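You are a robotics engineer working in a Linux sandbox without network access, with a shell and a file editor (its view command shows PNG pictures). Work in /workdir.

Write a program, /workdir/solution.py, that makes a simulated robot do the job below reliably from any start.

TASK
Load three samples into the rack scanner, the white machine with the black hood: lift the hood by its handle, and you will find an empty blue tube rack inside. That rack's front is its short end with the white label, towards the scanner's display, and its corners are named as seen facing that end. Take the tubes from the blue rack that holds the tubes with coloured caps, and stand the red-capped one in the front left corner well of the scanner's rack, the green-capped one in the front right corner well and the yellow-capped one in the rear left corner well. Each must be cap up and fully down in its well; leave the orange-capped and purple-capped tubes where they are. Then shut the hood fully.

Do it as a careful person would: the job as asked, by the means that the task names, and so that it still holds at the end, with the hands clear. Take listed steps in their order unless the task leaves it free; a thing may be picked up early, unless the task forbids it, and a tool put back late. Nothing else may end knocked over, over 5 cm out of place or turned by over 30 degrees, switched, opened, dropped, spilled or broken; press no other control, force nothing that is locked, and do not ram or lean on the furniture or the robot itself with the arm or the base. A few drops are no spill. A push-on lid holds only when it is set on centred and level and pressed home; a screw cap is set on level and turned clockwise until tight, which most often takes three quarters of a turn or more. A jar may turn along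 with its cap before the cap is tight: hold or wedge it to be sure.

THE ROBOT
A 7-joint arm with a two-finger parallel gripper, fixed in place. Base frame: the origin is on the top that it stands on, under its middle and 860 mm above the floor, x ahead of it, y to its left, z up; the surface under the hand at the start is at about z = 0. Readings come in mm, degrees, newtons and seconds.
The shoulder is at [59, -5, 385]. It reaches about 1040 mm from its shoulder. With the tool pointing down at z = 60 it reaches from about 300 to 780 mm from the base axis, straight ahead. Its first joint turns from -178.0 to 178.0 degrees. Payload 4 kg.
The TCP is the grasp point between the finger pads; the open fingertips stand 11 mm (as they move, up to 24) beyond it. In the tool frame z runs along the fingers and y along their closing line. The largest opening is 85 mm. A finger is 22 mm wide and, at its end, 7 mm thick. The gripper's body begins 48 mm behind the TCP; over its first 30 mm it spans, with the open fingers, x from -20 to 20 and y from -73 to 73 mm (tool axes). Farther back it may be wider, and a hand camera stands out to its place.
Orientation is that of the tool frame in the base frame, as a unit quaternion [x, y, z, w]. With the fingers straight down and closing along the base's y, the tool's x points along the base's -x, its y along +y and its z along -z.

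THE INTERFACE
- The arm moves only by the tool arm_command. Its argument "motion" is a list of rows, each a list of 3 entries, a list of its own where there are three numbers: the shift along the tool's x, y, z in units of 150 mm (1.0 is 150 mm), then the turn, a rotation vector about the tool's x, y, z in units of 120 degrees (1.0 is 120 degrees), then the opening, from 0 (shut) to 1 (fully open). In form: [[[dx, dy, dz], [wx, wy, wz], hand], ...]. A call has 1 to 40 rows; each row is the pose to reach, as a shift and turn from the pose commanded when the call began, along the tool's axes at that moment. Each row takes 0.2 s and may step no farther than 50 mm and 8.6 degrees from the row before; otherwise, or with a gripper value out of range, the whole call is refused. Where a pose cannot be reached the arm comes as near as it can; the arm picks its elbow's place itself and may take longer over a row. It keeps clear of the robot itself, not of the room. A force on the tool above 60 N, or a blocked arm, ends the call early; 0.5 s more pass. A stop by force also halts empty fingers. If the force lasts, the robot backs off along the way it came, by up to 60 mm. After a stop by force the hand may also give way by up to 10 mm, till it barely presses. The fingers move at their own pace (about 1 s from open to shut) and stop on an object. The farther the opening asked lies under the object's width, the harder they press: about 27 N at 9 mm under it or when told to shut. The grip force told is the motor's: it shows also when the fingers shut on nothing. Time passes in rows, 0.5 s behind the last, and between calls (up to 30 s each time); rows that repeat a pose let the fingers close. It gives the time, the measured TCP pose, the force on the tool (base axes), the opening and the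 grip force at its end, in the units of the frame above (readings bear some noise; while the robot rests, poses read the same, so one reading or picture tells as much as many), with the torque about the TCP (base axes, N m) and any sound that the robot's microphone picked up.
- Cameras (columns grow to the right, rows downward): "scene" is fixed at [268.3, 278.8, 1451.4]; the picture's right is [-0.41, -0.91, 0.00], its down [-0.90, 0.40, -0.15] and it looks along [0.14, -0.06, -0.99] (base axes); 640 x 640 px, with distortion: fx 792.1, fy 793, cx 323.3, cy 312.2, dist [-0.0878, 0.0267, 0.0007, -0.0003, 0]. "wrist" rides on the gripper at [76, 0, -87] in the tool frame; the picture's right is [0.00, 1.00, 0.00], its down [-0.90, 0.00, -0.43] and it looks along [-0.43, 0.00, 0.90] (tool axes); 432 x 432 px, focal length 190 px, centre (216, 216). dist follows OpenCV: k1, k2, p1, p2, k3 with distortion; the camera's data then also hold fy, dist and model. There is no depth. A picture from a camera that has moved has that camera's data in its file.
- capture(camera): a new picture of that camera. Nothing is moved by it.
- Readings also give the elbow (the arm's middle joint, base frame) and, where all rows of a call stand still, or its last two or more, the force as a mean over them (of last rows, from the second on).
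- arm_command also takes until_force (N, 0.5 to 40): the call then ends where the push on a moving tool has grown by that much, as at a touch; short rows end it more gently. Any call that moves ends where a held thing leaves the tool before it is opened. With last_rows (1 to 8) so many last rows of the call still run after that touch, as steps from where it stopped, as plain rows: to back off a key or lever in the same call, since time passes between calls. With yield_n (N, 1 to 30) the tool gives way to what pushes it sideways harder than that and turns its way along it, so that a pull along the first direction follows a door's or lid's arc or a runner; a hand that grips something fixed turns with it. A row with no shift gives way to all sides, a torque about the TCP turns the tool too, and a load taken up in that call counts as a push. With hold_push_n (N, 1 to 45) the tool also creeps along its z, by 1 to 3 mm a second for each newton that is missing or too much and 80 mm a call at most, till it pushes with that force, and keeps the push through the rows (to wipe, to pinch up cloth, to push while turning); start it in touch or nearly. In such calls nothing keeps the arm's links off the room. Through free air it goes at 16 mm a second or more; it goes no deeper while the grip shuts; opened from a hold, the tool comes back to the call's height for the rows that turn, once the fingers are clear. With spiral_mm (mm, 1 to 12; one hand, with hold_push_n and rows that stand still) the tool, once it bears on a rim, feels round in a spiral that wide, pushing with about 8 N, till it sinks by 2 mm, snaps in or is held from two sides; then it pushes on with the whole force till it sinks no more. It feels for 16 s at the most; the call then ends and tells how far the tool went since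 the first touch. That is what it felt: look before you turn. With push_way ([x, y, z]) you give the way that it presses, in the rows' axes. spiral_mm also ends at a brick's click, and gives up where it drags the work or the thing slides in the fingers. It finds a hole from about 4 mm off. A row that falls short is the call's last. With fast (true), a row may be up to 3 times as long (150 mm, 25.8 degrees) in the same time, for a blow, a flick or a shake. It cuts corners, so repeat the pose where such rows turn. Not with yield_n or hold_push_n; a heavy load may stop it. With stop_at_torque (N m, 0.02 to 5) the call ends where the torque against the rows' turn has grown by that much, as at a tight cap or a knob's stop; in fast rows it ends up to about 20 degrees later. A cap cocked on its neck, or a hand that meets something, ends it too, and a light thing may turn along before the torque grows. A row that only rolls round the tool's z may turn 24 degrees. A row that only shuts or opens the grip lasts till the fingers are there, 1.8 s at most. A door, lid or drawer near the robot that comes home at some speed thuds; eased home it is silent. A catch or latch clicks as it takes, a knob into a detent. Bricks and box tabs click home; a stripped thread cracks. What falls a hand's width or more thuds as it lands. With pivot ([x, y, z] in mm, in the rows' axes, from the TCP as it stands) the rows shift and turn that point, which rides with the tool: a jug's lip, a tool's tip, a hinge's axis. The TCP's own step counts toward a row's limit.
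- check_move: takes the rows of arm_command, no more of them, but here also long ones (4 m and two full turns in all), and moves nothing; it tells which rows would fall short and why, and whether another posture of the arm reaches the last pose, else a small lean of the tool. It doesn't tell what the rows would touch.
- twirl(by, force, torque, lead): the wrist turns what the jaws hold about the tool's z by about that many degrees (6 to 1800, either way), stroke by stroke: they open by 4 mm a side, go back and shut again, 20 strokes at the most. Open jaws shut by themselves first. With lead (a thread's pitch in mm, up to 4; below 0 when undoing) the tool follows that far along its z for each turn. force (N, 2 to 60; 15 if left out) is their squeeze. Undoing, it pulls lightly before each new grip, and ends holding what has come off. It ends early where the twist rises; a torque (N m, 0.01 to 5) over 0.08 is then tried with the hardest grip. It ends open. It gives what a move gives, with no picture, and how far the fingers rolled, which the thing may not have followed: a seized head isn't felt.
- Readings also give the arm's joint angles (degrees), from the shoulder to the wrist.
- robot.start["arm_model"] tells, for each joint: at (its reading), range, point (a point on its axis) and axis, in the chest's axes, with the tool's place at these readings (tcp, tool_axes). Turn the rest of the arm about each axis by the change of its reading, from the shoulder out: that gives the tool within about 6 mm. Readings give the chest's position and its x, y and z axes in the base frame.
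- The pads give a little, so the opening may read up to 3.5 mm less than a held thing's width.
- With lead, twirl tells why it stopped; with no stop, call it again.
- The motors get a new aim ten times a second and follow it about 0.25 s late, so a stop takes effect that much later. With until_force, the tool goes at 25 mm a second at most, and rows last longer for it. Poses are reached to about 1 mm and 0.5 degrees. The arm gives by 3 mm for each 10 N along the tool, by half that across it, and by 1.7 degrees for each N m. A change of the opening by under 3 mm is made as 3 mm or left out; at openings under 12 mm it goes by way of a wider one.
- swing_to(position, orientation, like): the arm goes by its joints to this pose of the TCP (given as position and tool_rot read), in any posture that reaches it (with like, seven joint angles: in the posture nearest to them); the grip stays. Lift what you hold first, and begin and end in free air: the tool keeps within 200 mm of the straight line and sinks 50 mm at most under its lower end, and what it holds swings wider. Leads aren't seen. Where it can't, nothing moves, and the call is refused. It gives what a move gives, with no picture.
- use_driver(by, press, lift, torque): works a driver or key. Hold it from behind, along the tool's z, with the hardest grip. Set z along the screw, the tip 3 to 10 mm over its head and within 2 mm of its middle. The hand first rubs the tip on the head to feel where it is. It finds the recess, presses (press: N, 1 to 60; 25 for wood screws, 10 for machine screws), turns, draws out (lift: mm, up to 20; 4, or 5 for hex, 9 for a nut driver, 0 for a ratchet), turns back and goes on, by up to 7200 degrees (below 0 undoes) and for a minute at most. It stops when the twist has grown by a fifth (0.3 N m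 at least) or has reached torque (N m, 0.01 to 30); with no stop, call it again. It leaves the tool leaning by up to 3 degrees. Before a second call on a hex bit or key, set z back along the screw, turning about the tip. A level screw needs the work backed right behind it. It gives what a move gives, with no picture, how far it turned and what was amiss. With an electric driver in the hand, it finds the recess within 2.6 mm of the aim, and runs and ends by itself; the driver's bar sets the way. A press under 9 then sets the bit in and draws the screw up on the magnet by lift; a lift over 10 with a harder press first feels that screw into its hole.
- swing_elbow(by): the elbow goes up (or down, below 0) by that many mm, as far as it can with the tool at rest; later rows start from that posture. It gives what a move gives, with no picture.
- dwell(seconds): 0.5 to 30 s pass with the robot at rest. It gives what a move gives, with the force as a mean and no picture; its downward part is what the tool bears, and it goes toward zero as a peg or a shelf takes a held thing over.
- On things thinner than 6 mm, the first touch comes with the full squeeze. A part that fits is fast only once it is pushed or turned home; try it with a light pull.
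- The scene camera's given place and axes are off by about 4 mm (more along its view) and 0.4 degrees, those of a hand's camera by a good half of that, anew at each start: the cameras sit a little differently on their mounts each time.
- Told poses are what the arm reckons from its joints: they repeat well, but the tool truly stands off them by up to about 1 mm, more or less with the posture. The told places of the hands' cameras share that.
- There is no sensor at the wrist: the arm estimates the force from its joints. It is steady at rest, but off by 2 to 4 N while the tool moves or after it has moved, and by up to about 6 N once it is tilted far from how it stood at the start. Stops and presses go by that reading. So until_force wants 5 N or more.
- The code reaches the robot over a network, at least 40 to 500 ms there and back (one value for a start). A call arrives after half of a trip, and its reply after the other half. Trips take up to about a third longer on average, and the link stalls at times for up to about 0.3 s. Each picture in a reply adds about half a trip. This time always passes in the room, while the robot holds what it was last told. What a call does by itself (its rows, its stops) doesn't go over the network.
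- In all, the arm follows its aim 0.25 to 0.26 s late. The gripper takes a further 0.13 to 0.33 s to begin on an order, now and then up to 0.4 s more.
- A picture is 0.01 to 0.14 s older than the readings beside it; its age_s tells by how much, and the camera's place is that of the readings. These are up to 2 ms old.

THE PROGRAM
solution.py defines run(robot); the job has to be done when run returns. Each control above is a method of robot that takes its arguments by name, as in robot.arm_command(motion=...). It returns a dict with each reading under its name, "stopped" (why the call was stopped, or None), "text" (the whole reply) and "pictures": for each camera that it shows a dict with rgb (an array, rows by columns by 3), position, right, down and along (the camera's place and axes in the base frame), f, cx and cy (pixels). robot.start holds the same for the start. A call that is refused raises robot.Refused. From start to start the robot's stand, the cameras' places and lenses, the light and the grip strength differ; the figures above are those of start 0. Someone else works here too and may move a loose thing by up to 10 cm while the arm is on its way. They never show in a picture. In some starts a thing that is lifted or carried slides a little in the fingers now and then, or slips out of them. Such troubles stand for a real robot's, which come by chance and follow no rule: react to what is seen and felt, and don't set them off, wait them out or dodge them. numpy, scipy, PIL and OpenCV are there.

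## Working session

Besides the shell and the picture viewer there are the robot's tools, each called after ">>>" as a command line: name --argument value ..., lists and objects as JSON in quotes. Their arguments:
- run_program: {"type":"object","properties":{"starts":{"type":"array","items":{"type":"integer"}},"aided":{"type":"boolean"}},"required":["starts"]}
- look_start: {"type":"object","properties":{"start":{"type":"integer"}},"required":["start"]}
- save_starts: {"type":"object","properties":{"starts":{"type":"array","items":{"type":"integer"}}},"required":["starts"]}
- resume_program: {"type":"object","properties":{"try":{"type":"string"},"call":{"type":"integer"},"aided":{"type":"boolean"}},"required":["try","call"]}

Start 0 reads:
clock: 0.0
position: [521.5, 152.8, 433.0]
tool_rot: [-0.001, 1.0, 0.001, 0.001]
contact_force: [0.0, 0.0, 0.0]
ft_torque: [0.0, 0.0, 0.0]
finger_gap: 85.2
gripper_force: 0.0
joint angles: [-7.2, 30.6, -45.9, 69.4, 21.4, 88.3, 145.0]
elbow: [268.0, -32.8, 749.1]
chest position: [-0.2, 0.0, 384.9]
chest axes: [[1.0, 0.0002, 0.0], [-0.0002, 1.0, 0.0], [0.0, 0.0, 1.0]]
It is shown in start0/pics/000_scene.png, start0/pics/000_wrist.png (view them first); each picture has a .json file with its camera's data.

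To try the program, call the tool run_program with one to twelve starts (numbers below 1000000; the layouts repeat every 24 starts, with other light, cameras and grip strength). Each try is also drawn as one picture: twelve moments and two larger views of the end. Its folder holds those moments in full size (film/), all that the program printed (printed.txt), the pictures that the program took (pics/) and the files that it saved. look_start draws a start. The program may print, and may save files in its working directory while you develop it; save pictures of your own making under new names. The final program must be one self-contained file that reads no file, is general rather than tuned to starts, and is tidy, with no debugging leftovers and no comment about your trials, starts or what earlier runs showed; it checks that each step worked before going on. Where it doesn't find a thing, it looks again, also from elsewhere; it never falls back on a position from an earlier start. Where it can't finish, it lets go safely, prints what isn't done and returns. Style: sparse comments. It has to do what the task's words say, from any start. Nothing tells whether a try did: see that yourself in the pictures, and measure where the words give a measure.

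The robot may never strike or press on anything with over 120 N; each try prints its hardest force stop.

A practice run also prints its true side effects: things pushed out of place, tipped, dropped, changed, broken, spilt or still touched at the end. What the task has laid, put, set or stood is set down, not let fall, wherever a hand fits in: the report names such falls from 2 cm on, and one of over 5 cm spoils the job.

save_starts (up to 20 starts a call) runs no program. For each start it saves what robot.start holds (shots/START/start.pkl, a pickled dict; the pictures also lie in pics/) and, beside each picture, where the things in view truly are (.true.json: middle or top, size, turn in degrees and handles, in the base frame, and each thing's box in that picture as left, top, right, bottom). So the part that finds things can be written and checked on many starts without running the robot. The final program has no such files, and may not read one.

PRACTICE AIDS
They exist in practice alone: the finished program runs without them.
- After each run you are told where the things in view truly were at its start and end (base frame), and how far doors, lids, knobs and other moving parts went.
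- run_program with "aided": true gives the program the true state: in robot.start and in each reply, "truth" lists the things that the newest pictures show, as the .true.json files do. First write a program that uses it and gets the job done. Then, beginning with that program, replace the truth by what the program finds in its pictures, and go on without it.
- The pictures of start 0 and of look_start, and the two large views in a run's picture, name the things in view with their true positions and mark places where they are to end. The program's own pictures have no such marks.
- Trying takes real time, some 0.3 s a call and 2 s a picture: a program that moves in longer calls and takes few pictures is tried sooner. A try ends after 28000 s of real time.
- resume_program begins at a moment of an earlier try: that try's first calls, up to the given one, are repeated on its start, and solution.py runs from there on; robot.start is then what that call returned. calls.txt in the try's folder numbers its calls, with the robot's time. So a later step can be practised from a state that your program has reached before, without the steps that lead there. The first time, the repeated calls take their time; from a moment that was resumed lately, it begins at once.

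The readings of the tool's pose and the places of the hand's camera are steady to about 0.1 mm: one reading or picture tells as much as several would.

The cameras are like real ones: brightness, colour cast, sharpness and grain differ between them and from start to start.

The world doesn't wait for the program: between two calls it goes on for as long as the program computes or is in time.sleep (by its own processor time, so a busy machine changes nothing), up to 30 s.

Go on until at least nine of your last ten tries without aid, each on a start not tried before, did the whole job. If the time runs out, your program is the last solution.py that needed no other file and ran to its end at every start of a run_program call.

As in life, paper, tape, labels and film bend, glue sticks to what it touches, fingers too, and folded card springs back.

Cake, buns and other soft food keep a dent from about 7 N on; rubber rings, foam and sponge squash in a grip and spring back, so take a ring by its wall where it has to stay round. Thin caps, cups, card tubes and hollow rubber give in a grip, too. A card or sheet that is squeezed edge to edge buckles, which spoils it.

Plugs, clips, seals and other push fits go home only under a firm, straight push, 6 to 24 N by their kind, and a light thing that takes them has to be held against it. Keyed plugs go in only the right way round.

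```bash
cd /workdir; ls -laR . | head -50; cat start0/pics/*.json; nproc; free -g; python3 -c "import cv2, scipy, numpy; print(cv2.__version__, scipy.__version__, numpy.__version__)"; python3 --version; pip list 2>/dev/null
```

```text
.:
total 16
drwxr-xr-x  4 agent agent 4096 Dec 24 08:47 .
drwxr-xr-x 22 root  root  4096 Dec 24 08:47 ..
drwxr-xr-x  2 agent agent 4096 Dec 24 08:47 pics
drwxr-xr-x  3 agent agent 4096 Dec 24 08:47 start0

./pics:
total 8
drwxr-xr-x 2 agent agent 4096 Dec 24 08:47 .
drwxr-xr-x 4 agent agent 4096 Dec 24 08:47 ..

./start0:
total 12
drwxr-xr-x 3 agent agent 4096 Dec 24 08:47 .
drwxr-xr-x 4 agent agent 4096 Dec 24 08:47 ..
drwxr-xr-x 2 agent agent 4096 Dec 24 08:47 pics

./start0/pics:
total 912
drwxr-xr-x 2 agent agent   4096 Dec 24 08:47 .
drwxr-xr-x 3 agent agent   4096 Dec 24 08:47 ..
-rw-r--r-- 1 agent agent    274 Jan  1  1970 000_scene.json
-rw-r--r-- 1 agent agent 623010 Jan  1  1970 000_scene.png
-rw-r--r-- 1 agent agent    190 Jan  1  1970 000_wrist.json
-rw-r--r-- 1 agent agent 290412 Jan  1  1970 000_wrist.png
{"position": [268.3, 278.8, 1451.4], "right": [-0.4069, -0.9135, 0.0], "down": [-0.9025, 0.402, -0.1547], "along": [0.1413, -0.0629, -0.988], "f": 792.1, "cx": 323.3, "cy": 312.2, "fy": 793.0, "dist": [-0.0878, 0.0267, 0.0007, -0.0003, 0], "model": "radial", "age_s": 0.082}{"position": [445.8, 152.2, 519.4], "right": [-0.0009, 1.0, 0.0018], "down": [0.9022, -0.0, 0.4313], "along": [0.4313, 0.0019, -0.9022], "f": 190.3, "cx": 216.0, "cy": 216.0, "age_s": 0.029}2
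               total        used        free      shared  buff/cache   available
Mem:               3           0           3           0           0           3
Swap:              0           0           0
4.12.0 1.16.1 2.3.5
Python 3.13.15
```

View /workdir/start0/pics/000_scene.png

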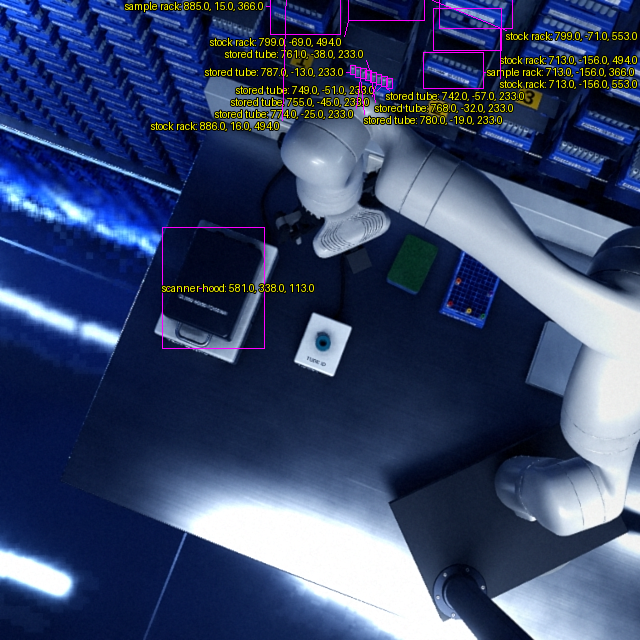

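View /workdir/start0/pics/000_wrist.png

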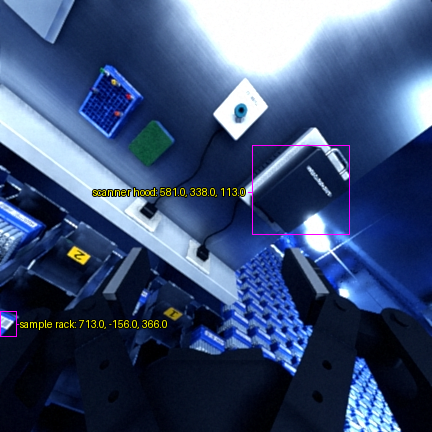

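>>> save_starts --starts '[0,1,2,3,4,5,6,7,8,9,10,11,12,13,14,15,16,17,18,19]'

```text
shots/0: start.pkl, pics/000_scene.true.json, pics/000_wrist.true.json
shots/1: start.pkl, pics/000_scene.true.json, pics/000_wrist.true.json
shots/2: start.pkl, pics/000_scene.true.json, pics/000_wrist.true.json
shots/3: start.pkl, pics/000_scene.true.json, pics/000_wrist.true.json
shots/4: start.pkl, pics/000_scene.true.json, pics/000_wrist.true.json
shots/5: start.pkl, pics/000_scene.true.json, pics/000_wrist.true.json
shots/6: start.pkl, pics/000_scene.true.json, pics/000_wrist.true.json
shots/7: start.pkl, pics/000_scene.true.json, pics/000_wrist.true.json
shots/8: start.pkl, pics/000_scene.true.json, pics/000_wrist.true.json
shots/9: start.pkl, pics/000_scene.true.json, pics/000_wrist.true.json
shots/10: start.pkl, pics/000_scene.true.json, pics/000_wrist.true.json
shots/11: start.pkl, pics/000_scene.true.json, pics/000_wrist.true.json
shots/12: start.pkl, pics/000_scene.true.json, pics/000_wrist.true.json
shots/13: start.pkl, pics/000_scene.true.json, pics/000_wrist.true.json
shots/14: start.pkl, pics/000_scene.true.json, pics/000_wrist.true.json
shots/15: start.pkl, pics/000_scene.true.json, pics/000_wrist.true.json
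shots/16: start.pkl, pics/000_scene.true.json, pics/000_wrist.true.json
shots/17: start.pkl, pics/000_scene.true.json, pics/000_wrist.true.json
shots/18: start.pkl, pics/000_scene.true.json, pics/000_wrist.true.json
shots/19: start.pkl, pics/000_scene.true.json, pics/000_wrist.true.json
```

>>> save_starts --starts '[20,21,22,23]'

```text
shots/20: start.pkl, pics/000_scene.true.json, pics/000_wrist.true.json
shots/21: start.pkl, pics/000_scene.true.json, pics/000_wrist.true.json
shots/22: start.pkl, pics/000_scene.true.json, pics/000_wrist.true.json
shots/23: start.pkl, pics/000_scene.true.json, pics/000_wrist.true.json
```

```bash
cd /workdir; ls shots/0 shots/0/pics; cat shots/0/pics/000_scene.true.json; echo; cat shots/0/pics/000_wrist.true.json; echo; python3 -c "
import pickle
s=pickle.load(open('shots/0/start.pkl','rb'))
for k,v in s.items():
    if k=='pictures':
        for c,p in v.items():
            print(c,{a:(b if a!='rgb' else b.shape) for a,b in p.items()})
    else: print(k,':',v)
"
```

```text
shots/0:
pics
start.pkl

shots/0/pics:
000_scene.json
000_scene.png
000_scene.true.json
000_wrist.json
000_wrist.png
000_wrist.true.json
{"time_s": 0.0, "things": [{"name": "scanner hood", "centre": [581.0, 338.0, 113.0], "handles": [[506.0, 413.0, 110.0]], "moves": "turns", "axis": [0.71, 0.71, 0.0], "pivot": [643.0, 276.0, 80.0], "now": -0.0, "shut_open": [0.0, 100.0], "box": [162, 227, 264, 348]}, {"name": "stock rack", "centre": [799.0, -69.0, 494.0], "size": [86.0, 128.0, 44.0], "yaw": -135.0, "tilt": 0, "foot_top_z": [472.0, 516.0], "box": [348, -23, 424, 20]}, {"name": "stored tube", "centre": [742.0, -57.0, 233.0], "size": [8.0, 8.0, 42.0], "yaw": 90.0, "tilt": 0, "foot_top_z": [212.0, 254.0], "box": [386, 78, 392, 88]}, {"name": "stored tube", "centre":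 [749.0, -51.0, 233.0], "size": [8.0, 8.0, 42.0], "yaw": -45.0, "tilt": 0, "foot_top_z": [212.0, 254.0], "box": [381, 76, 387, 86]}, {"name": "stored tube", "centre": [755.0, -45.0, 233.0], "size": [8.0, 8.0, 42.0], "yaw": -180.0, "tilt": 0, "foot_top_z": [212.0, 254.0], "box": [376, 74, 381, 84]}, {"name": "stored tube", "centre": [761.0, -38.0, 233.0], "size": [8.0, 8.0, 42.0], "yaw": 45.0, "tilt": 0, "foot_top_z": [212.0, 254.0], "box": [370, 72, 376, 82]}, {"name": "stored tube", "centre": [768.0, -32.0, 233.0], "size": [8.0, 8.0, 42.0], "yaw": -90.0, "tilt": 0, "foot_top_z": [212.0, 254.0], "box": [365, 70, 371, 80]}, {"name": "stored tube", "centre": [774.0, -25.0, 233.0], "size": [8.0, 8.0, 42.0], "yaw": 135.0, "tilt": 0, "foot_top_z": [212.0, 254.0], "box": [360, 68, 366, 78]}, {"name": "stock rack", "centre": [713.0, -156.0, 494.0], "size": [86.0, 128.0, 44.0], "yaw": -135.0, "tilt": 0, "foot_top_z": [472.0, 516.0], "box": [433, 8, 501, 50]}, {"name": "stored tube", "centre": [780.0, -19.0, 233.0], "size": [8.0, 8.0, 42.0], "yaw": 0.0, "tilt": 0, "foot_top_z": [212.0, 254.0], "box": [355, 67, 360, 77]}, {"name": "sample rack", "centre": [713.0, -156.0, 366.0], "size": [86.0, 128.0, 25.0], "yaw": -135.0, "tilt": 0, "foot_top_z": [353.0, 378.0], "box": [423, 52, 483, 88]}, {"name": "stored tube", "centre": [787.0, -13.0, 233.0], "size": [8.0, 8.0, 42.0], "yaw": -135.0, "tilt": 0, "foot_top_z": [212.0, 254.0], "box": [350, 65, 355, 74]}, {"name": "stock rack", "centre": [799.0, -71.0, 553.0], "size": [86.0, 128.0, 44.0], "yaw": -135.0, "tilt": 0, "foot_top_z": [531.0, 575.0], "box": [360, -23, 420, -5]}, {"name": "stock rack", "centre": [713.0, -156.0, 553.0], "size": [86.0, 128.0, 44.0], "yaw": -135.0, "tilt": 0, "foot_top_z": [531.0, 575.0], "box": [439, -17, 512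, 28]}, {"name": "stock rack", "centre": [886.0, 16.0, 494.0], "size": [86.0, 128.0, 44.0], "yaw": -135.0, "tilt": 0, "foot_top_z": [472.0, 516.0], "box": [286, -23, 327, -11]}, {"name": "sample rack", "centre": [885.0, 15.0, 366.0], "size": [86.0, 128.0, 25.0], "yaw": -135.0, "tilt": 0, "foot_top_z": [353.0, 378.0], "box": [270, -17, 340, 34]}]}
{"time_s": 0.0, "things": [{"name": "scanner hood", "centre": [581.0, 338.0, 113.0], "handles": [[506.0, 413.0, 110.0]], "moves": "turns", "axis": [0.71, 0.71, 0.0], "pivot": [643.0, 276.0, 80.0], "now": -0.0, "shut_open": [0.0, 100.0], "box": [252, 145, 349, 234]}, {"name": "stock rack", "centre": [799.0, -69.0, 494.0], "size": [86.0, 128.0, 44.0], "yaw": -135.0, "tilt": 0, "foot_top_z": [472.0, 516.0]}, {"name": "stored tube", "centre": [742.0, -57.0, 233.0], "size": [8.0, 8.0, 42.0], "yaw": 90.0, "tilt": 0, "foot_top_z": [212.0, 254.0]}, {"name": "stored tube", "centre": [749.0, -51.0, 233.0], "size": [8.0, 8.0, 42.0], "yaw": -45.0, "tilt": 0, "foot_top_z": [212.0, 254.0]}, {"name": "stored tube", "centre": [755.0, -45.0, 233.0], "size": [8.0, 8.0, 42.0], "yaw": -180.0, "tilt": 0, "foot_top_z": [212.0, 254.0]}, {"name": "stored tube", "centre": [761.0, -38.0, 233.0], "size": [8.0, 8.0, 42.0], "yaw": 45.0, "tilt": 0, "foot_top_z": [212.0, 254.0]}, {"name": "stored tube", "centre": [768.0, -32.0, 233.0], "size": [8.0, 8.0, 42.0], "yaw": -90.0, "tilt": 0, "foot_top_z": [212.0, 254.0]}, {"name": "stored tube", "centre": [774.0, -25.0, 233.0], "size": [8.0, 8.0, 42.0], "yaw": 135.0, "tilt": 0, "foot_top_z": [212.0, 254.0]}, {"name": "stock rack", "centre": [713.0, -156.0, 494.0], "size": [86.0, 128.0, 44.0], "yaw": -135.0, "tilt": 0, "foot_top_z": [472.0, 516.0]}, {"name": "stored tube", "centre": [780.0, -19.0, 233.0], "size": [8.0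, 8.0, 42.0], "yaw": 0.0, "tilt": 0, "foot_top_z": [212.0, 254.0]}, {"name": "sample rack", "centre": [713.0, -156.0, 366.0], "size": [86.0, 128.0, 25.0], "yaw": -135.0, "tilt": 0, "foot_top_z": [353.0, 378.0], "box": [0, 311, 16, 336]}, {"name": "stored tube", "centre": [787.0, -13.0, 233.0], "size": [8.0, 8.0, 42.0], "yaw": -135.0, "tilt": 0, "foot_top_z": [212.0, 254.0]}, {"name": "stock rack", "centre": [799.0, -71.0, 553.0], "size": [86.0, 128.0, 44.0], "yaw": -135.0, "tilt": 0, "foot_top_z": [531.0, 575.0]}, {"name": "stock rack", "centre": [713.0, -156.0, 553.0], "size": [86.0, 128.0, 44.0], "yaw": -135.0, "tilt": 0, "foot_top_z": [531.0, 575.0]}, {"name": "stock rack", "centre": [886.0, 16.0, 494.0], "size": [86.0, 128.0, 44.0], "yaw": -135.0, "tilt": 0, "foot_top_z": [472.0, 516.0]}, {"name": "sample rack", "centre": [885.0, 15.0, 366.0], "size": [86.0, 128.0, 25.0], "yaw": -135.0, "tilt": 0, "foot_top_z": [353.0, 378.0]}]}
stopped : None
text : clock: 0.0
position: [521.5, 152.8, 433.0]
tool_rot: [-0.001, 1.0, 0.001, 0.001]
contact_force: [0.0, 0.0, 0.0]
ft_torque: [0.0, 0.0, 0.0]
finger_gap: 85.2
gripper_force: 0.0
joint angles: [-7.2, 30.6, -45.9, 69.4, 21.4, 88.3, 145.0]
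elbow: [268.0, -32.8, 749.1]
chest position: [-0.2, 0.0, 384.9]
chest axes: [[1.0, 0.0002, 0.0], [-0.0002, 1.0, 0.0], [0.0, 0.0, 1.0]]
clock : 0.0
position : [521.5, 152.8, 433.0]
tool_rot : [-0.001, 1.0, 0.001, 0.001]
contact_force : [0.0, 0.0, 0.0]
ft_torque : [0.0, 0.0, 0.0]
finger_gap : 85.2
gripper_force : 0.0
joint angles : [-7.2, 30.6, -45.9, 69.4, 21.4, 88.3, 145.0]
elbow : [268.0, -32.8, 749.1]
chest position : [-0.2, 0.0, 384.9]
chest axes : [[1.0, 0.0002, 0.0], [-0.0002, 1.0, 0.0], [0.0, 0.0, 1.0]]
scene {'position': array([ 268.3,  278.8, 1451.4]), 'right': array([-0.4069, -0.9135,  0.    ]), 'down': array([-0.9025,  0.402 , -0.1547]), 'along': array([ 0.1413, -0.0629, -0.988 ]), 'f': 792.1, 'cx': 323.3, 'cy': 312.2, 'fy': 793.0, 'dist': array([-0.0878,  0.0267,  0.0007, -0.0003,  0.    ]), 'model': 'radial', 'age_s': 0.082, 'rgb': (640, 640, 3)}
wrist {'position': array([445.8, 152.2, 519.4]), 'right': array([-9.0e-04,  1.0e+00,  1.8e-03]), 'down': array([ 0.9022, -0.    ,  0.4313]), 'along': array([ 0.4313,  0.0019, -0.9022]), 'f': 190.3, 'cx': 216.0, 'cy': 216.0, 'age_s': 0.029, 'rgb': (432, 432, 3)}
arm_model : {'at': [-7.18, 30.6, -45.89, 69.4, 21.41, 88.25, 144.98], 'range': [[-175.0, 175.0], [-126.0, 126.0], [-175.0, 175.0], [2.0, 145.0], [-175.0, 175.0], [-117.0, 117.0], [-175.0, 175.0]], 'point': [[60.0, 0.0, -128.3], [59.3, -5.3, 0.0], [164.8, -25.0, 181.1], [267.7, -33.5, 364.5], [434.9, 91.1, 360.9], [521.4, 152.0, 357.8], [521.5, 152.4, 190.4]], 'axis': [[0.0, 0.0, 1.0], [0.125, 0.9922, 0.0], [-0.5051, 0.0636, -0.8607], [-0.5261, 0.7678, 0.3655], [-0.8181, -0.5743, 0.0288], [-0.5745, 0.8185, 0.0006], [-0.0011, -0.0015, 1.0]], 'slides': [False, False, False, False, False, False, False], 'tcp': [521.7, 152.6, 48.3], 'tool_axes': [[-1.0, -0.0008, -0.0011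], [-0.0008, 1.0, 0.0015], [0.0011, 0.0015, -1.0]]}
```

```bash
cd /workdir; mkdir -p dev; cat > dev/mont.py <<'E'
import sys,cv2,numpy as np
def mont(ims,cols,size=None,labels=None):
    out=[]
    for i,im in enumerate(ims):
        if size: im=cv2.resize(im,size,interpolation=cv2.INTER_AREA if im.shape[1]>size[0] else cv2.INTER_CUBIC)
        im=im.copy()
        if labels: cv2.putText(im,str(labels[i]),(5,18),0,0.6,(0,255,255),2)
        out.append(im)
    while len(out)%cols: out.append(np.zeros_like(out[0]))
    return np.vstack([np.hstack(out[i:i+cols]) for i in range(0,len(out),cols)])
E
cd dev; python3 -c "
from mont import *
for j in range(4):
    r=range(6*j,6*j+6)
    cv2.imwrite(f'm{j}.png',mont([cv2.imread(f'../shots/{i}/pics/000_scene.png') for i in r],3,None,list(r)))
for j in range(2):
    r=range(12*j,12*j+12)
    cv2.imwrite(f'w{j}.png',mont([cv2.imread(f'../shots/{i}/pics/000_wrist.png') for i in r],4,None,list(r)))
"
```

```text
(no output)
```

View /workdir/dev/m0.png

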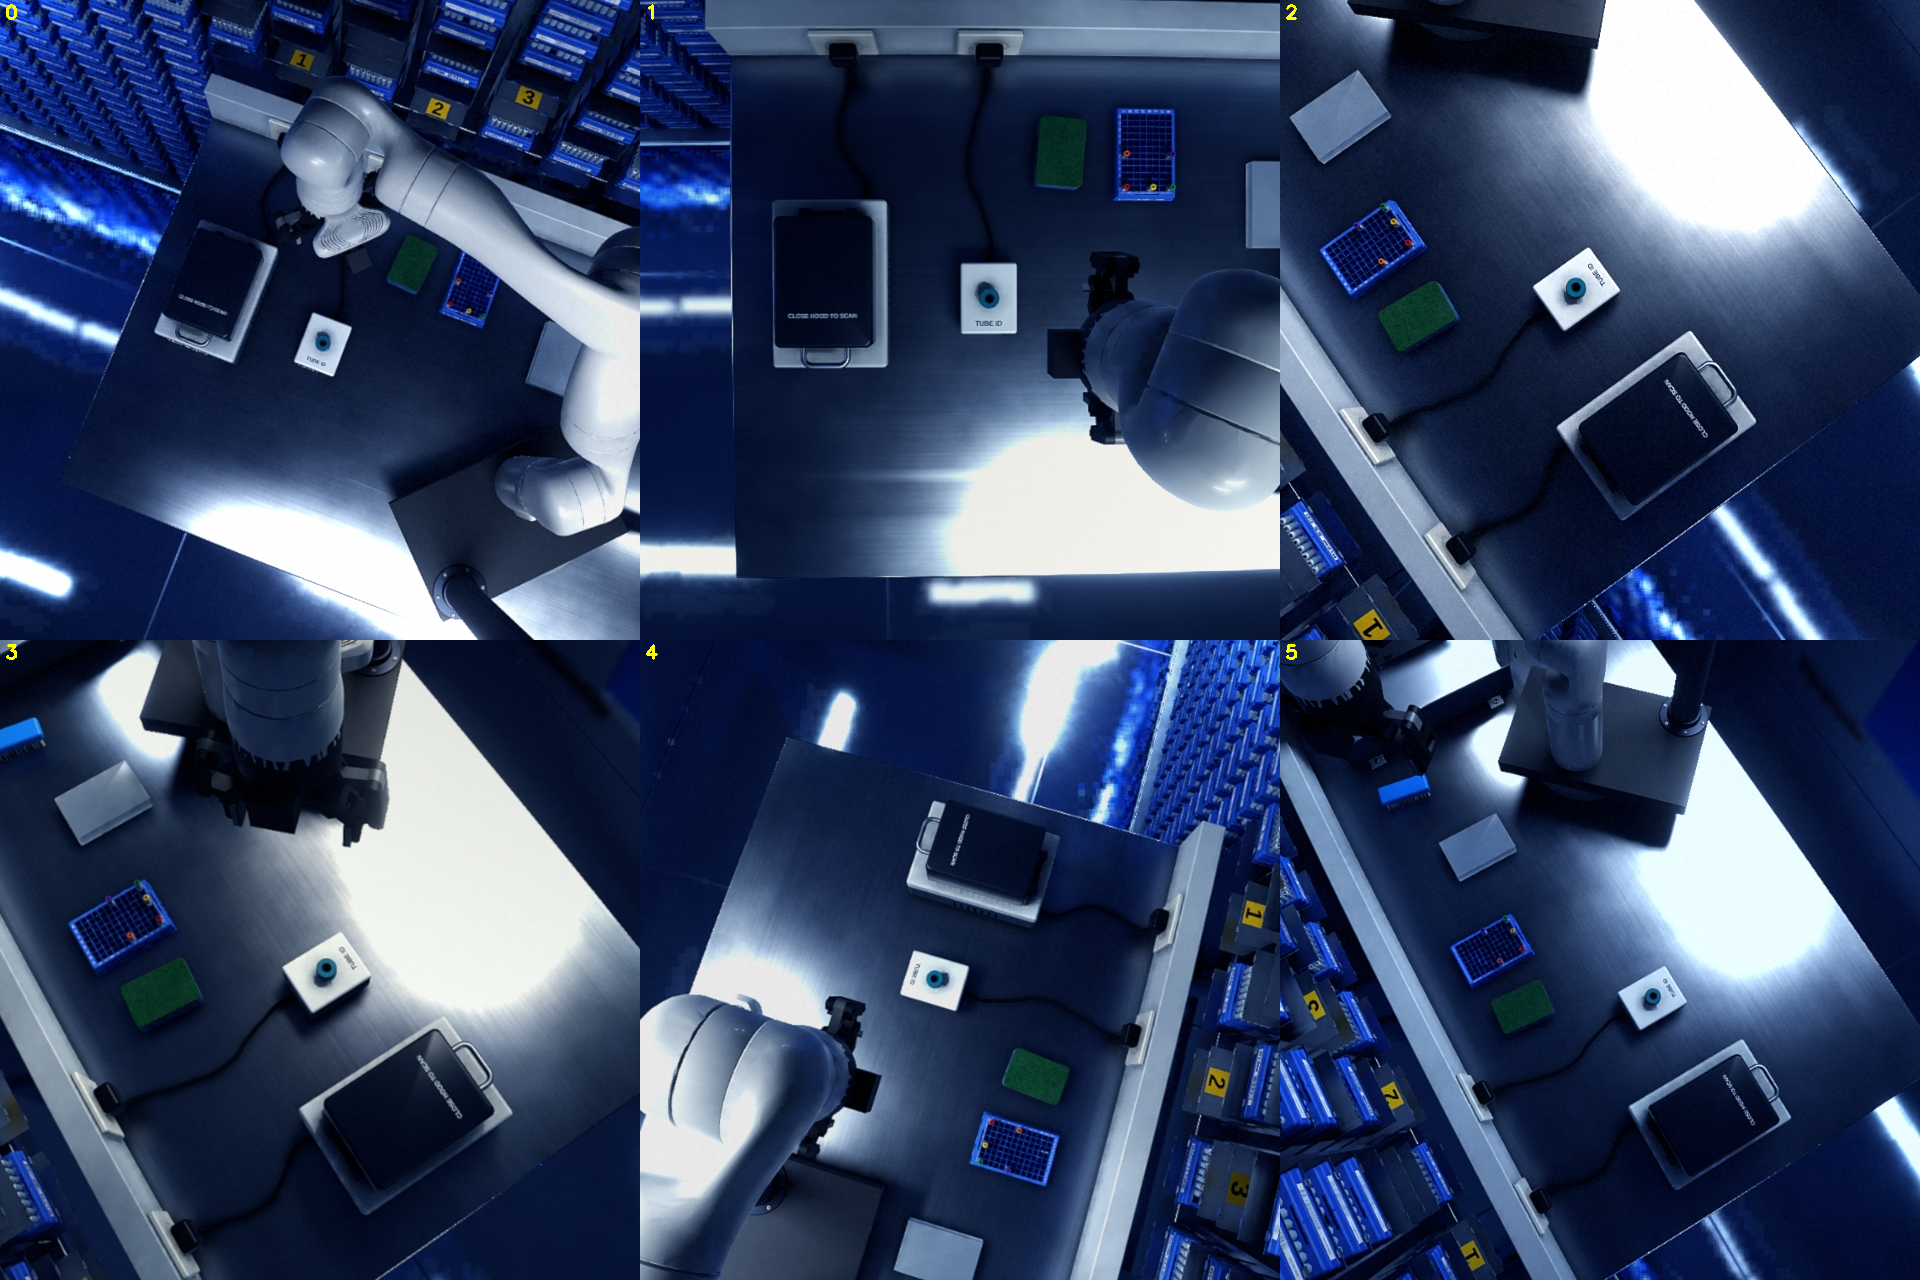

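View /workdir/dev/m1.png

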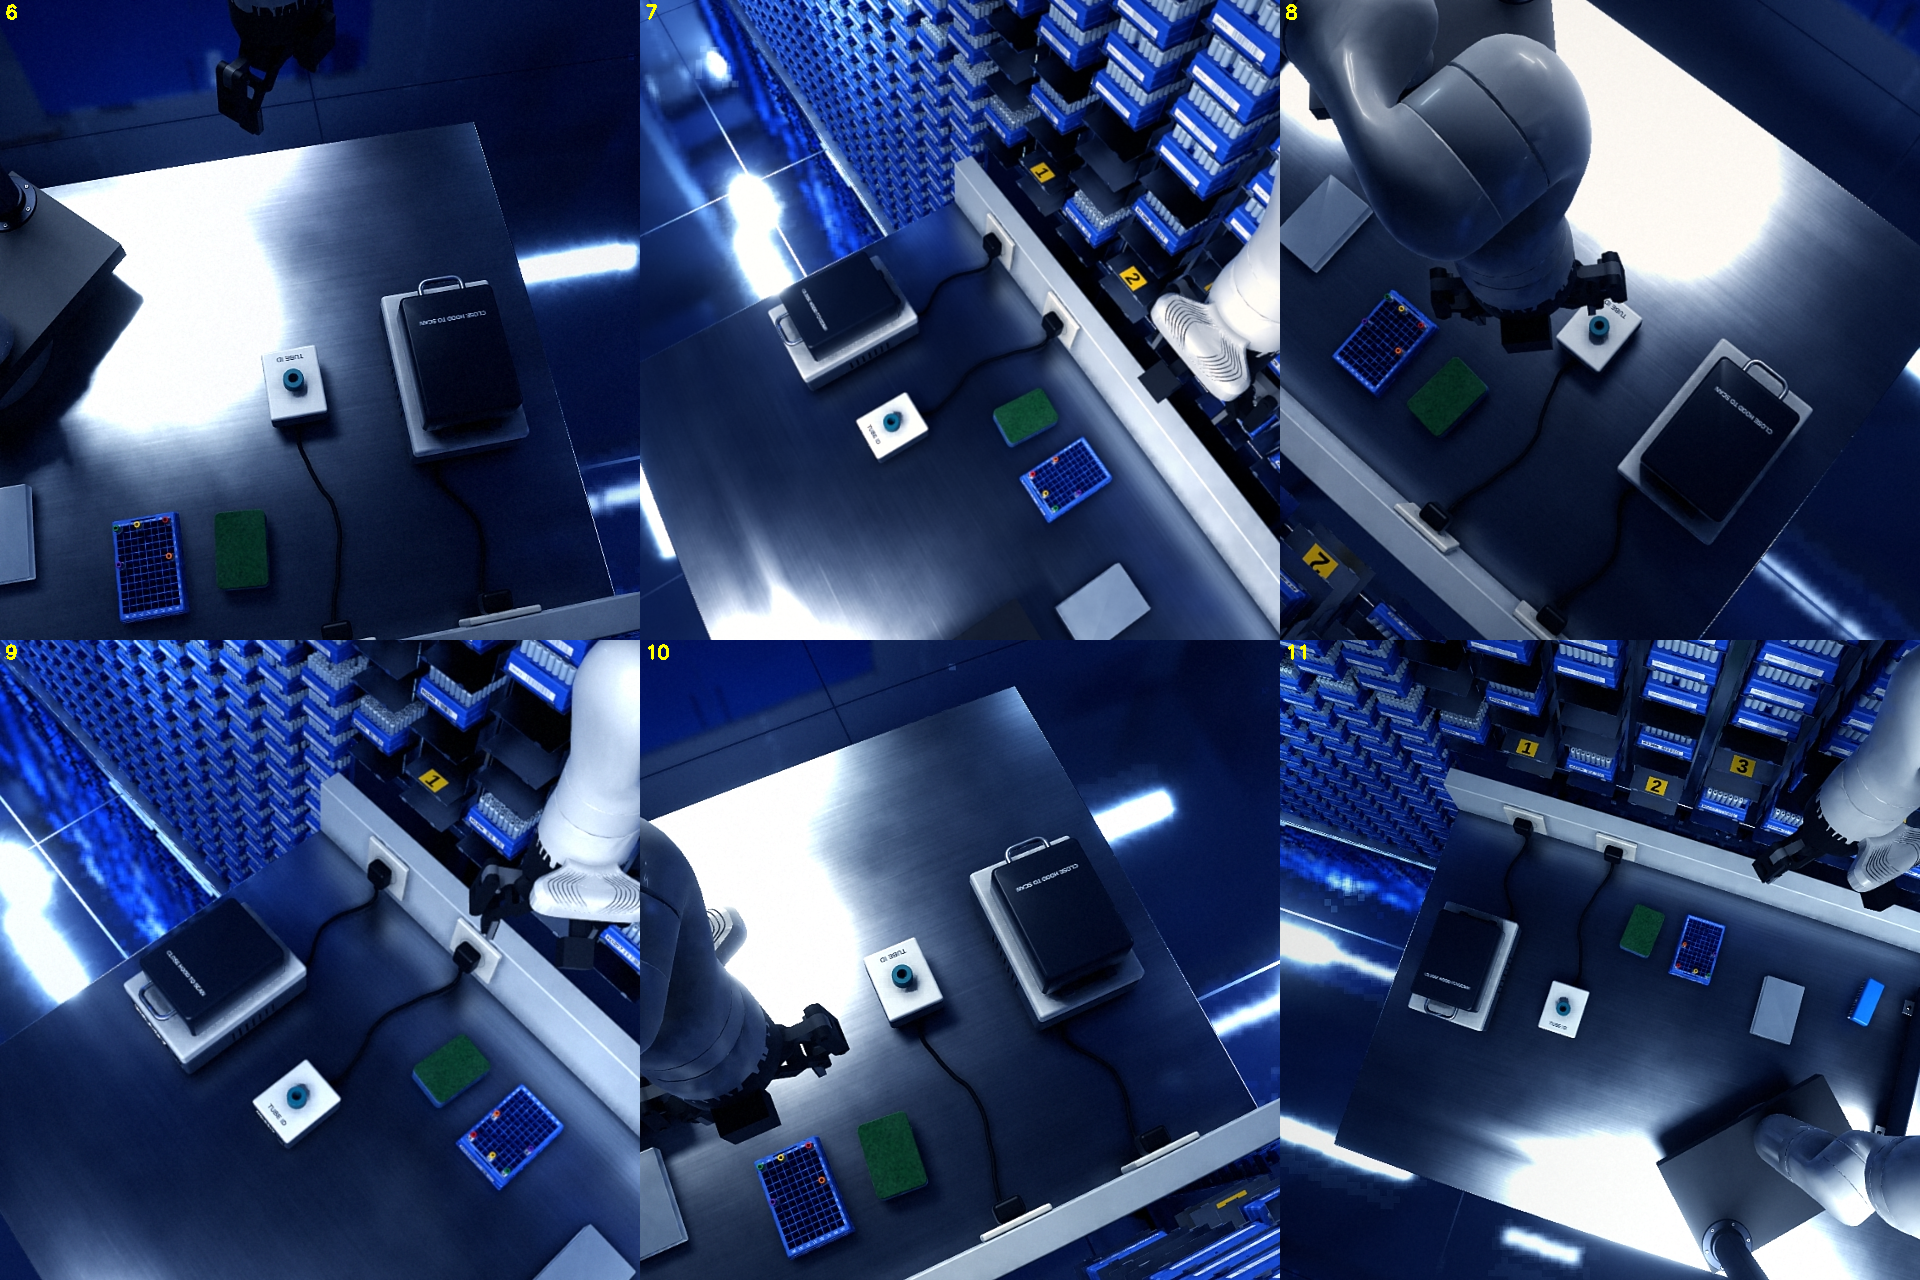

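```bash
cd /workdir; python3 -c "
import json,pickle,numpy as np
for i in range(24):
    s=pickle.load(open(f'shots/{i}/start.pkl','rb'))
    th={}
    for c in ('scene','wrist'):
        for t in json.load(open(f'shots/{i}/pics/000_{c}.true.json'))['things']:
            th[(t['name'],tuple(t['centre']))]=t
    print(i,s['position'],s['tool_rot'],s['pictures']['scene']['position'])
    for k,t in th.items():
        if t['name']=='scanner hood': print('   hood',t['centre'],t['handles'],t['axis'],t['pivot'],t['now'],t['shut_open'])
        elif t['centre'][2]<150: print('   ',t['name'],t['centre'],t.get('size'),t.get('yaw'),t.get('foot_top_z'))
"
```

```text
0 [521.5, 152.8, 433.0] [-0.001, 1.0, 0.001, 0.001] [ 268.3  278.8 1451.4]
   hood [581.0, 338.0, 113.0] [[506.0, 413.0, 110.0]] [0.71, 0.71, 0.0] [643.0, 276.0, 80.0] -0.0 [0.0, 100.0]
1 [471.9, -68.3, 453.3] [0.001, 1.0, -0.001, 0.001] [ 598.7 -111.8 1102.5]
   hood [750.0, -122.0, 113.0] [[750.0, -16.0, 110.0]] [1.0, 0.0, 0.0] [750.0, -210.0, 80.0] -0.0 [0.0, 100.0]
    yellow capped tube [315.0, -251.0, 21.0] [8.0, 8.0, 38.0] 180.0 [2.0, 40.0]
    green capped tube [288.0, -251.0, 21.0] [8.0, 8.0, 38.0] 180.0 [2.0, 40.0]
    tube reader [540.0, -100.0, 31.0] [76.0, 96.0, 62.0] 180.0 [0.0, 62.0]Traceback (most recent call last):
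  File "<string>", line 8, in <module>
    th[(t['name'],tuple(t['centre']))]=t
                        ~^^^^^^^^^^
KeyError: 'centre'
```

```bash
cd /workdir; python3 -c "
import json,pickle,numpy as np
names={}
for i in range(24):
    s=pickle.load(open(f'shots/{i}/start.pkl','rb'))
    th={}
    for c in ('scene','wrist'):
        for t in json.load(open(f'shots/{i}/pics/000_{c}.true.json'))['things']:
            th[(t['name'],tuple(t.get('centre',[0,0,0])))]=t
            names[t['name']]=t
    print(i,s['position'],s['pictures']['scene']['position'],s['pictures']['scene']['f'],s['pictures']['wrist']['f'],s['joint angles'])
    o=''
    for k,t in th.items():
        if t['name']=='scanner hood': print('   hood',t['handles'],t['axis'],t['pivot'],t['now'])
        elif 'centre' in t and t['centre'][2]<150 and ('capped' in t['name'] or 'rack' in t['name']): o+=' '+t['name'].split()[0]+str([int(v) for v in t['centre'][:2]])+(str(t['yaw']) if 'rack' in t['name'] else '')
    print('  ',o)
for n,t in names.items(): print(t)
"
```

```text
0 [521.5, 152.8, 433.0] [ 268.3  278.8 1451.4] 792.1 190.3 [-7.2, 30.6, -45.9, 69.4, 21.4, 88.3, 145.0]
   hood [[506.0, 413.0, 110.0]] [0.71, 0.71, 0.0] [643.0, 276.0, 80.0] -0.0
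   
1 [471.9, -68.3, 453.3] [ 598.7 -111.8 1102.5] 792.1 190.3 [24.5, 17.0, 47.3, 82.3, -12.4, 86.0, -157.6]
   hood [[750.0, -16.0, 110.0]] [1.0, 0.0, 0.0] [750.0, -210.0, 80.0] -0.0
    yellow[315, -251] green[288, -251]
2 [440.6, -134.0, 468.8] [ 574.4  293.2 1099.4] 779.8 190.3 [21.1, 15.7, 55.3, 82.6, -12.9, 88.0, -146.4]
   hood [[542.0, 448.0, 110.0]] [0.71, 0.71, 0.0] [679.0, 311.0, 80.0] -0.0
    red[426, 1] yellow[400, -25] green[381, -44]
3 [423.2, 179.4, 469.2] [ 717.2  271.4 1047.3] 792.1 190.3 [-4.4, 16.9, -42.5, 79.4, 11.4, 88.0, 142.7]
   hood [[506.0, 413.0, 110.0]] [0.71, 0.71, 0.0] [643.0, 276.0, 80.0] -0.0
    red[390, -35] yellow[365, -60] green[346, -79]
4 [66.9, 370.1, 435.9] [ 186.   406.5 1091.2] 660.6 190.3 [88.1, 8.3, -0.7, 91.9, 0.1, 79.7, 91.1]
   hood [[16.0, 750.0, 110.0]] [0.0, 1.0, 0.0] [210.0, 750.0, 80.0] -0.0
   
5 [356.3, -121.6, 511.6] [ 647.1  197.  1104.6] 635.9 190.3 [-15.4, 0.6, 7.3, 86.6, -0.1, 92.8, -157.3]
   hood [[542.0, 448.0, 110.0]] [0.71, 0.71, 0.0] [679.0, 311.0, 80.0] -0.0
   
6 [319.5, 346.2, 431.9] [ 637.6  -27.1 1042.1] 788.9 190.3 [49.2, 17.0, -5.3, 81.4, 1.5, 81.6, 125.6]
   hood [[506.0, 413.0, 110.0]] [0.71, 0.71, 0.0] [643.0, 276.0, 80.0] -0.0
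    yellow[365, -60] green[346, -79]
7 [351.6, 296.9, 461.2] [  44.1  235.3 1026.1] 615.3 190.3 [48.0, 14.0, 3.6, 80.1, -0.9, 85.8, 135.6]
   hood [[16.0, 750.0, 110.0]] [0.0, 1.0, 0.0] [210.0, 750.0, 80.0] -0.0
   
8 [511.0, 185.3, 449.0] [ 662.5  229.  1079.6] 790.1 190.3 [-0.8, 29.6, -42.1, 66.4, 19.3, 90.6, 142.9]
   hood [[542.0, 448.0, 110.0]] [0.71, 0.71, 0.0] [679.0, 311.0, 80.0] -0.0
    red[426, 1] yellow[400, -25] green[381, -44]
9 [490.1, -31.0, 409.6] [ 100.2  143.9 1031.4] 752.9 190.3 [-48.3, 39.7, -83.1, 83.7, 39.4, 90.4, 147.5]
   hood [[506.0, 413.0, 110.0]] [0.71, 0.71, 0.0] [643.0, 276.0, 80.0] -0.0
    red[390, -35] yellow[365, -60] green[346, -79]
10 [262.0, 377.9, 422.6] [ 428.1  464.7 1036.4] 792.1 190.3 [59.7, 16.5, -2.8, 83.8, 0.8, 79.7, 117.5]
   hood [[16.0, 750.0, 110.0]] [0.0, 1.0, 0.0] [210.0, 750.0, 80.0] -0.0
    green[250, 289]
11 [448.2, -103.6, 498.6] [ 367.5  207.3 1102.7] 539.0 190.3 [10.7, 12.7, 34.3, 76.8, -7.1, 92.5, -157.4]
   hood [[542.0, 448.0, 110.0]] [0.71, 0.71, 0.0] [679.0, 311.0, 80.0] -0.0
   
12 [248.0, 385.7, 426.8] [ 471.9   57.7 1097.7] 573.4 190.3 [62.0, 16.5, -2.4, 83.0, 0.6, 80.5, 115.6]
   hood [[542.0, 448.0, 110.0]] [0.71, 0.71, 0.0] [679.0, 311.0, 80.0] -0.0
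   
13 [252.3, 384.8, 448.2] [ 687.8  178.8 1075.7] 741.7 190.3 [70.9, 16.0, 10.6, 79.9, -2.9, 84.3, 119.6]
   hood [[542.0, 448.0, 110.0]] [0.71, 0.71, 0.0] [679.0, 311.0, 80.0] -0.0
    yellow[400, -25] green[381, -44]
14 [166.0, 428.5, 423.4] [ 320.4   28.4 1103.7] 638.6 190.3 [72.2, 18.4, -5.3, 81.0, 1.6, 80.7, 102.5]
   hood [[542.0, 448.0, 110.0]] [0.71, 0.71, 0.0] [679.0, 311.0, 80.0] -0.0
   
15 [436.9, 70.6, 472.9] [ 336.3  284.4 1100.9] 772.7 190.3 [-40.7, 28.5, -83.7, 82.1, 28.4, 93.9, 140.0]
   hood [[542.0, 448.0, 110.0]] [0.71, 0.71, 0.0] [679.0, 311.0, 80.0] -0.0
    green[381, -44]
16 [510.9, 185.8, 449.2] [ 133.7  303.  1049. ] 792.1 190.3 [-0.8, 29.6, -42.2, 66.5, 19.3, 90.5, 142.9]
   hood [[542.0, 448.0, 110.0]] [0.71, 0.71, 0.0] [679.0, 311.0, 80.0] -0.0
    red[426, 1] yellow[400, -25] green[381, -44]
17 [504.5, 202.5, 453.2] [ 588.7  261.4 1450.2] 792.1 190.3 [4.0, 28.6, -37.0, 65.6, 16.8, 90.9, 142.8]
   hood [[542.0, 448.0, 110.0]] [0.71, 0.71, 0.0] [679.0, 311.0, 80.0] -0.0
   
18 [448.2, 103.6, 481.5] [ 283.3  423.3 1074.5] 792.1 190.3 [-28.5, 23.2, -66.9, 77.6, 21.3, 92.6, 144.3]
   hood [[542.0, 448.0, 110.0]] [0.71, 0.71, 0.0] [679.0, 311.0, 80.0] -0.0
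    red[426, 1] yellow[400, -25] green[381, -44]
19 [443.9, -121.8, 455.7] [ 401.1   -4.7 1067.6] 654.1 190.3 [25.3, 16.7, 59.0, 84.9, -14.3, 86.3, -146.4]
   hood [[542.0, 448.0, 110.0]] [0.71, 0.71, 0.0] [679.0, 311.0, 80.0] -0.0
   
20 [366.8, 237.8, 496.6] [ 502.   157.4 1103.2] 783.5 190.3 [33.3, 10.3, -5.3, 78.4, 0.9, 91.4, 141.4]
   hood [[542.0, 448.0, 110.0]] [0.71, 0.71, 0.0] [679.0, 311.0, 80.0] -0.0
   
21 [524.1, 144.2, 419.0] [ 328.6  304.2 1099.8] 767.1 190.3 [-8.7, 31.0, -46.2, 71.6, 21.9, 86.1, 145.4]
   hood [[542.0, 448.0, 110.0]] [0.71, 0.71, 0.0] [679.0, 311.0, 80.0] -0.0
    green[381, -44]
22 [452.5, 82.6, 447.4] [ 261.   231.6 1090.1] 792.1 190.3 [-31.0, 22.3, -62.8, 83.6, 19.7, 86.0, 148.6]
   hood [[542.0, 448.0, 110.0]] [0.71, 0.71, 0.0] [679.0, 311.0, 80.0] -0.0
    green[381, -44]
23 [151.4, 390.4, 423.5] [ 216.9  349.2 1125.3] 792.1 190.3 [74.1, 12.8, -3.3, 88.6, 0.7, 78.6, 102.6]
   hood [[542.0, 448.0, 110.0]] [0.71, 0.71, 0.0] [679.0, 311.0, 80.0] -0.0
    red[426, 1] yellow[400, -25] green[381, -44]
{'name': 'scanner hood', 'centre': [616.0, 374.0, 113.0], 'handles': [[542.0, 448.0, 110.0]], 'moves': 'turns', 'axis': [0.71, 0.71, 0.0], 'pivot': [679.0, 311.0, 80.0], 'now': -0.0, 'shut_open': [0.0, 100.0], 'box': [179, 285, 244, 342]}
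{'name': 'stock rack', 'centre': [748.0, -120.0, 553.0], 'size': [86.0, 128.0, 44.0], 'yaw': -135.0, 'tilt': 0, 'foot_top_z': [531.0, 575.0]}
{'name': 'stored tube', 'centre': [618.0, -181.0, 233.0], 'size': [8.0, 8.0, 42.0], 'yaw': -180.0, 'tilt': 0, 'foot_top_z': [212.0, 254.0], 'box': [75, 258, 86, 268]}
{'name': 'sample rack', 'centre': [748.0, -121.0, 366.0], 'size': [86.0, 128.0, 25.0], 'yaw': -135.0, 'tilt': 0, 'foot_top_z': [353.0, 378.0], 'box': [56, 350, 84, 386]}
{'name': 'yellow capped tube', 'centre': [400.0, -25.0, 21.0], 'size': [8.0, 8.0, 38.0], 'yaw': -135.0, 'tilt': 0, 'foot_top_z': [2.0, 40.0]}
{'name': 'green capped tube', 'centre': [381.0, -44.0, 21.0], 'size': [8.0, 8.0, 38.0], 'yaw': -135.0, 'tilt': 0, 'foot_top_z': [2.0, 40.0]}
{'name': 'tube reader', 'centre': [453.0, 241.0, 31.0], 'size': [76.0, 96.0, 62.0], 'yaw': -135.0, 'tilt': 0, 'foot_top_z': [0.0, 62.0], 'box': [206, 109, 255, 162]}
{'name': 'red capped tube', 'centre': [426.0, 1.0, 21.0], 'size': [8.0, 8.0, 38.0], 'yaw': -135.0, 'tilt': 0, 'foot_top_z': [2.0, 40.0]}
{'name': 'empty rack well h1', 'top': [558.0, 388.0, 76.0], 'size': [8.0, 8.0], 'yaw': -135.0}
{'name': 'sample tube', 'centre': [528.0, -273.0, 233.0], 'size': [8.0, 8.0, 42.0], 'yaw': -135.0, 'tilt': 0, 'foot_top_z': [212.0, 254.0], 'box': [125, 220, 134, 230]}
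{'name': 'tube cap', 'centre': [251.0, 288.0, 42.0], 'size': [8.0, 8.0, 4.0], 'yaw': -90.0, 'tilt': 0, 'foot_top_z': [40.0, 44.0]}
{'name': 'empty rack well a12', 'top': [170.0, 781.0, 76.0], 'size': [8.0, 8.0], 'yaw': -90.0}
```

```bash
cd /workdir; python3 -c "
import json,pickle,numpy as np
seen={}
for i in range(24):
    th={}
    for c in ('scene','wrist'):
        for t in json.load(open(f'shots/{i}/pics/000_{c}.true.json'))['things']:
            th[(t['name'],tuple(t.get('centre',t.get('top'))))]=t
    h=[t for t in th.values() if t['name']=='scanner hood'][0]
    ax=np.array(h['axis']);ax/=np.linalg.norm(ax);piv=np.array(h['pivot']);fw=np.cross([0,0,1],ax)
    for k,t in th.items():
        p=np.array(k[1])-piv
        q=(round(p@ax),round(p@fw),k[1][2])
        if q[2]<200: seen.setdefault(t['name'],set()).add(q)
        elif 'rack' in t['name']: seen.setdefault(t['name'],set()).add((round(q[0],-1),round(q[1],-1),q[2]))
for n,s in seen.items(): print(n,sorted(s))
"; cd dev; python3 -c "
from mont import *
a=cv2.imread('../shots/1/pics/000_scene.png')
b=cv2.imread('../shots/9/pics/000_scene.png')
cv2.imwrite('z.png',mont([a[95:215,445:565],a[185:385,90:290],b[435:555,450:570],b[240:440,115:315]],2,(640,640)))
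"
```

```text
scanner hood [(0, 88, 113.0), (0, 89, 113.0)]
stock rack [(-620, -360, 494.0), (-500, -360, 494.0), (-500, -360, 553.0), (-500, -360, 612.0), (-380, -360, 494.0), (-380, -360, 553.0), (-380, -350, 612.0), (-260, -360, 494.0), (-260, -360, 553.0), (-260, -350, 553.0), (-260, -350, 612.0), (-140, -360, 553.0), (-140, -350, 612.0), (-130, -360, 553.0), (-130, -350, 494.0), (-10, -360, 494.0)]
sample rack [(-500, -360, 366.0), (-260, -360, 366.0), (-260, -350, 366.0), (-10, -360, 366.0)]
yellow capped tube [(-435, -41, 21.0), (-435, -40, 21.0), (-434, -41, 21.0)]
green capped tube [(-462, -41, 21.0), (-462, -40, 21.0), (-461, -41, 21.0), (-461, -40, 21.0)]
tube reader [(-210, 110, 31.0), (-209, 110, 31.0)]
red capped tube [(-399, -41, 21.0), (-398, -40, 21.0)]
empty rack well h1 [(-32, 139, 76.0), (-31, 140, 76.0)]
tube cap [(-462, -41, 42.0), (-435, -41, 42.0), (-399, -41, 42.0)]
empty rack well a12 [(31, 40, 76.0)]
```

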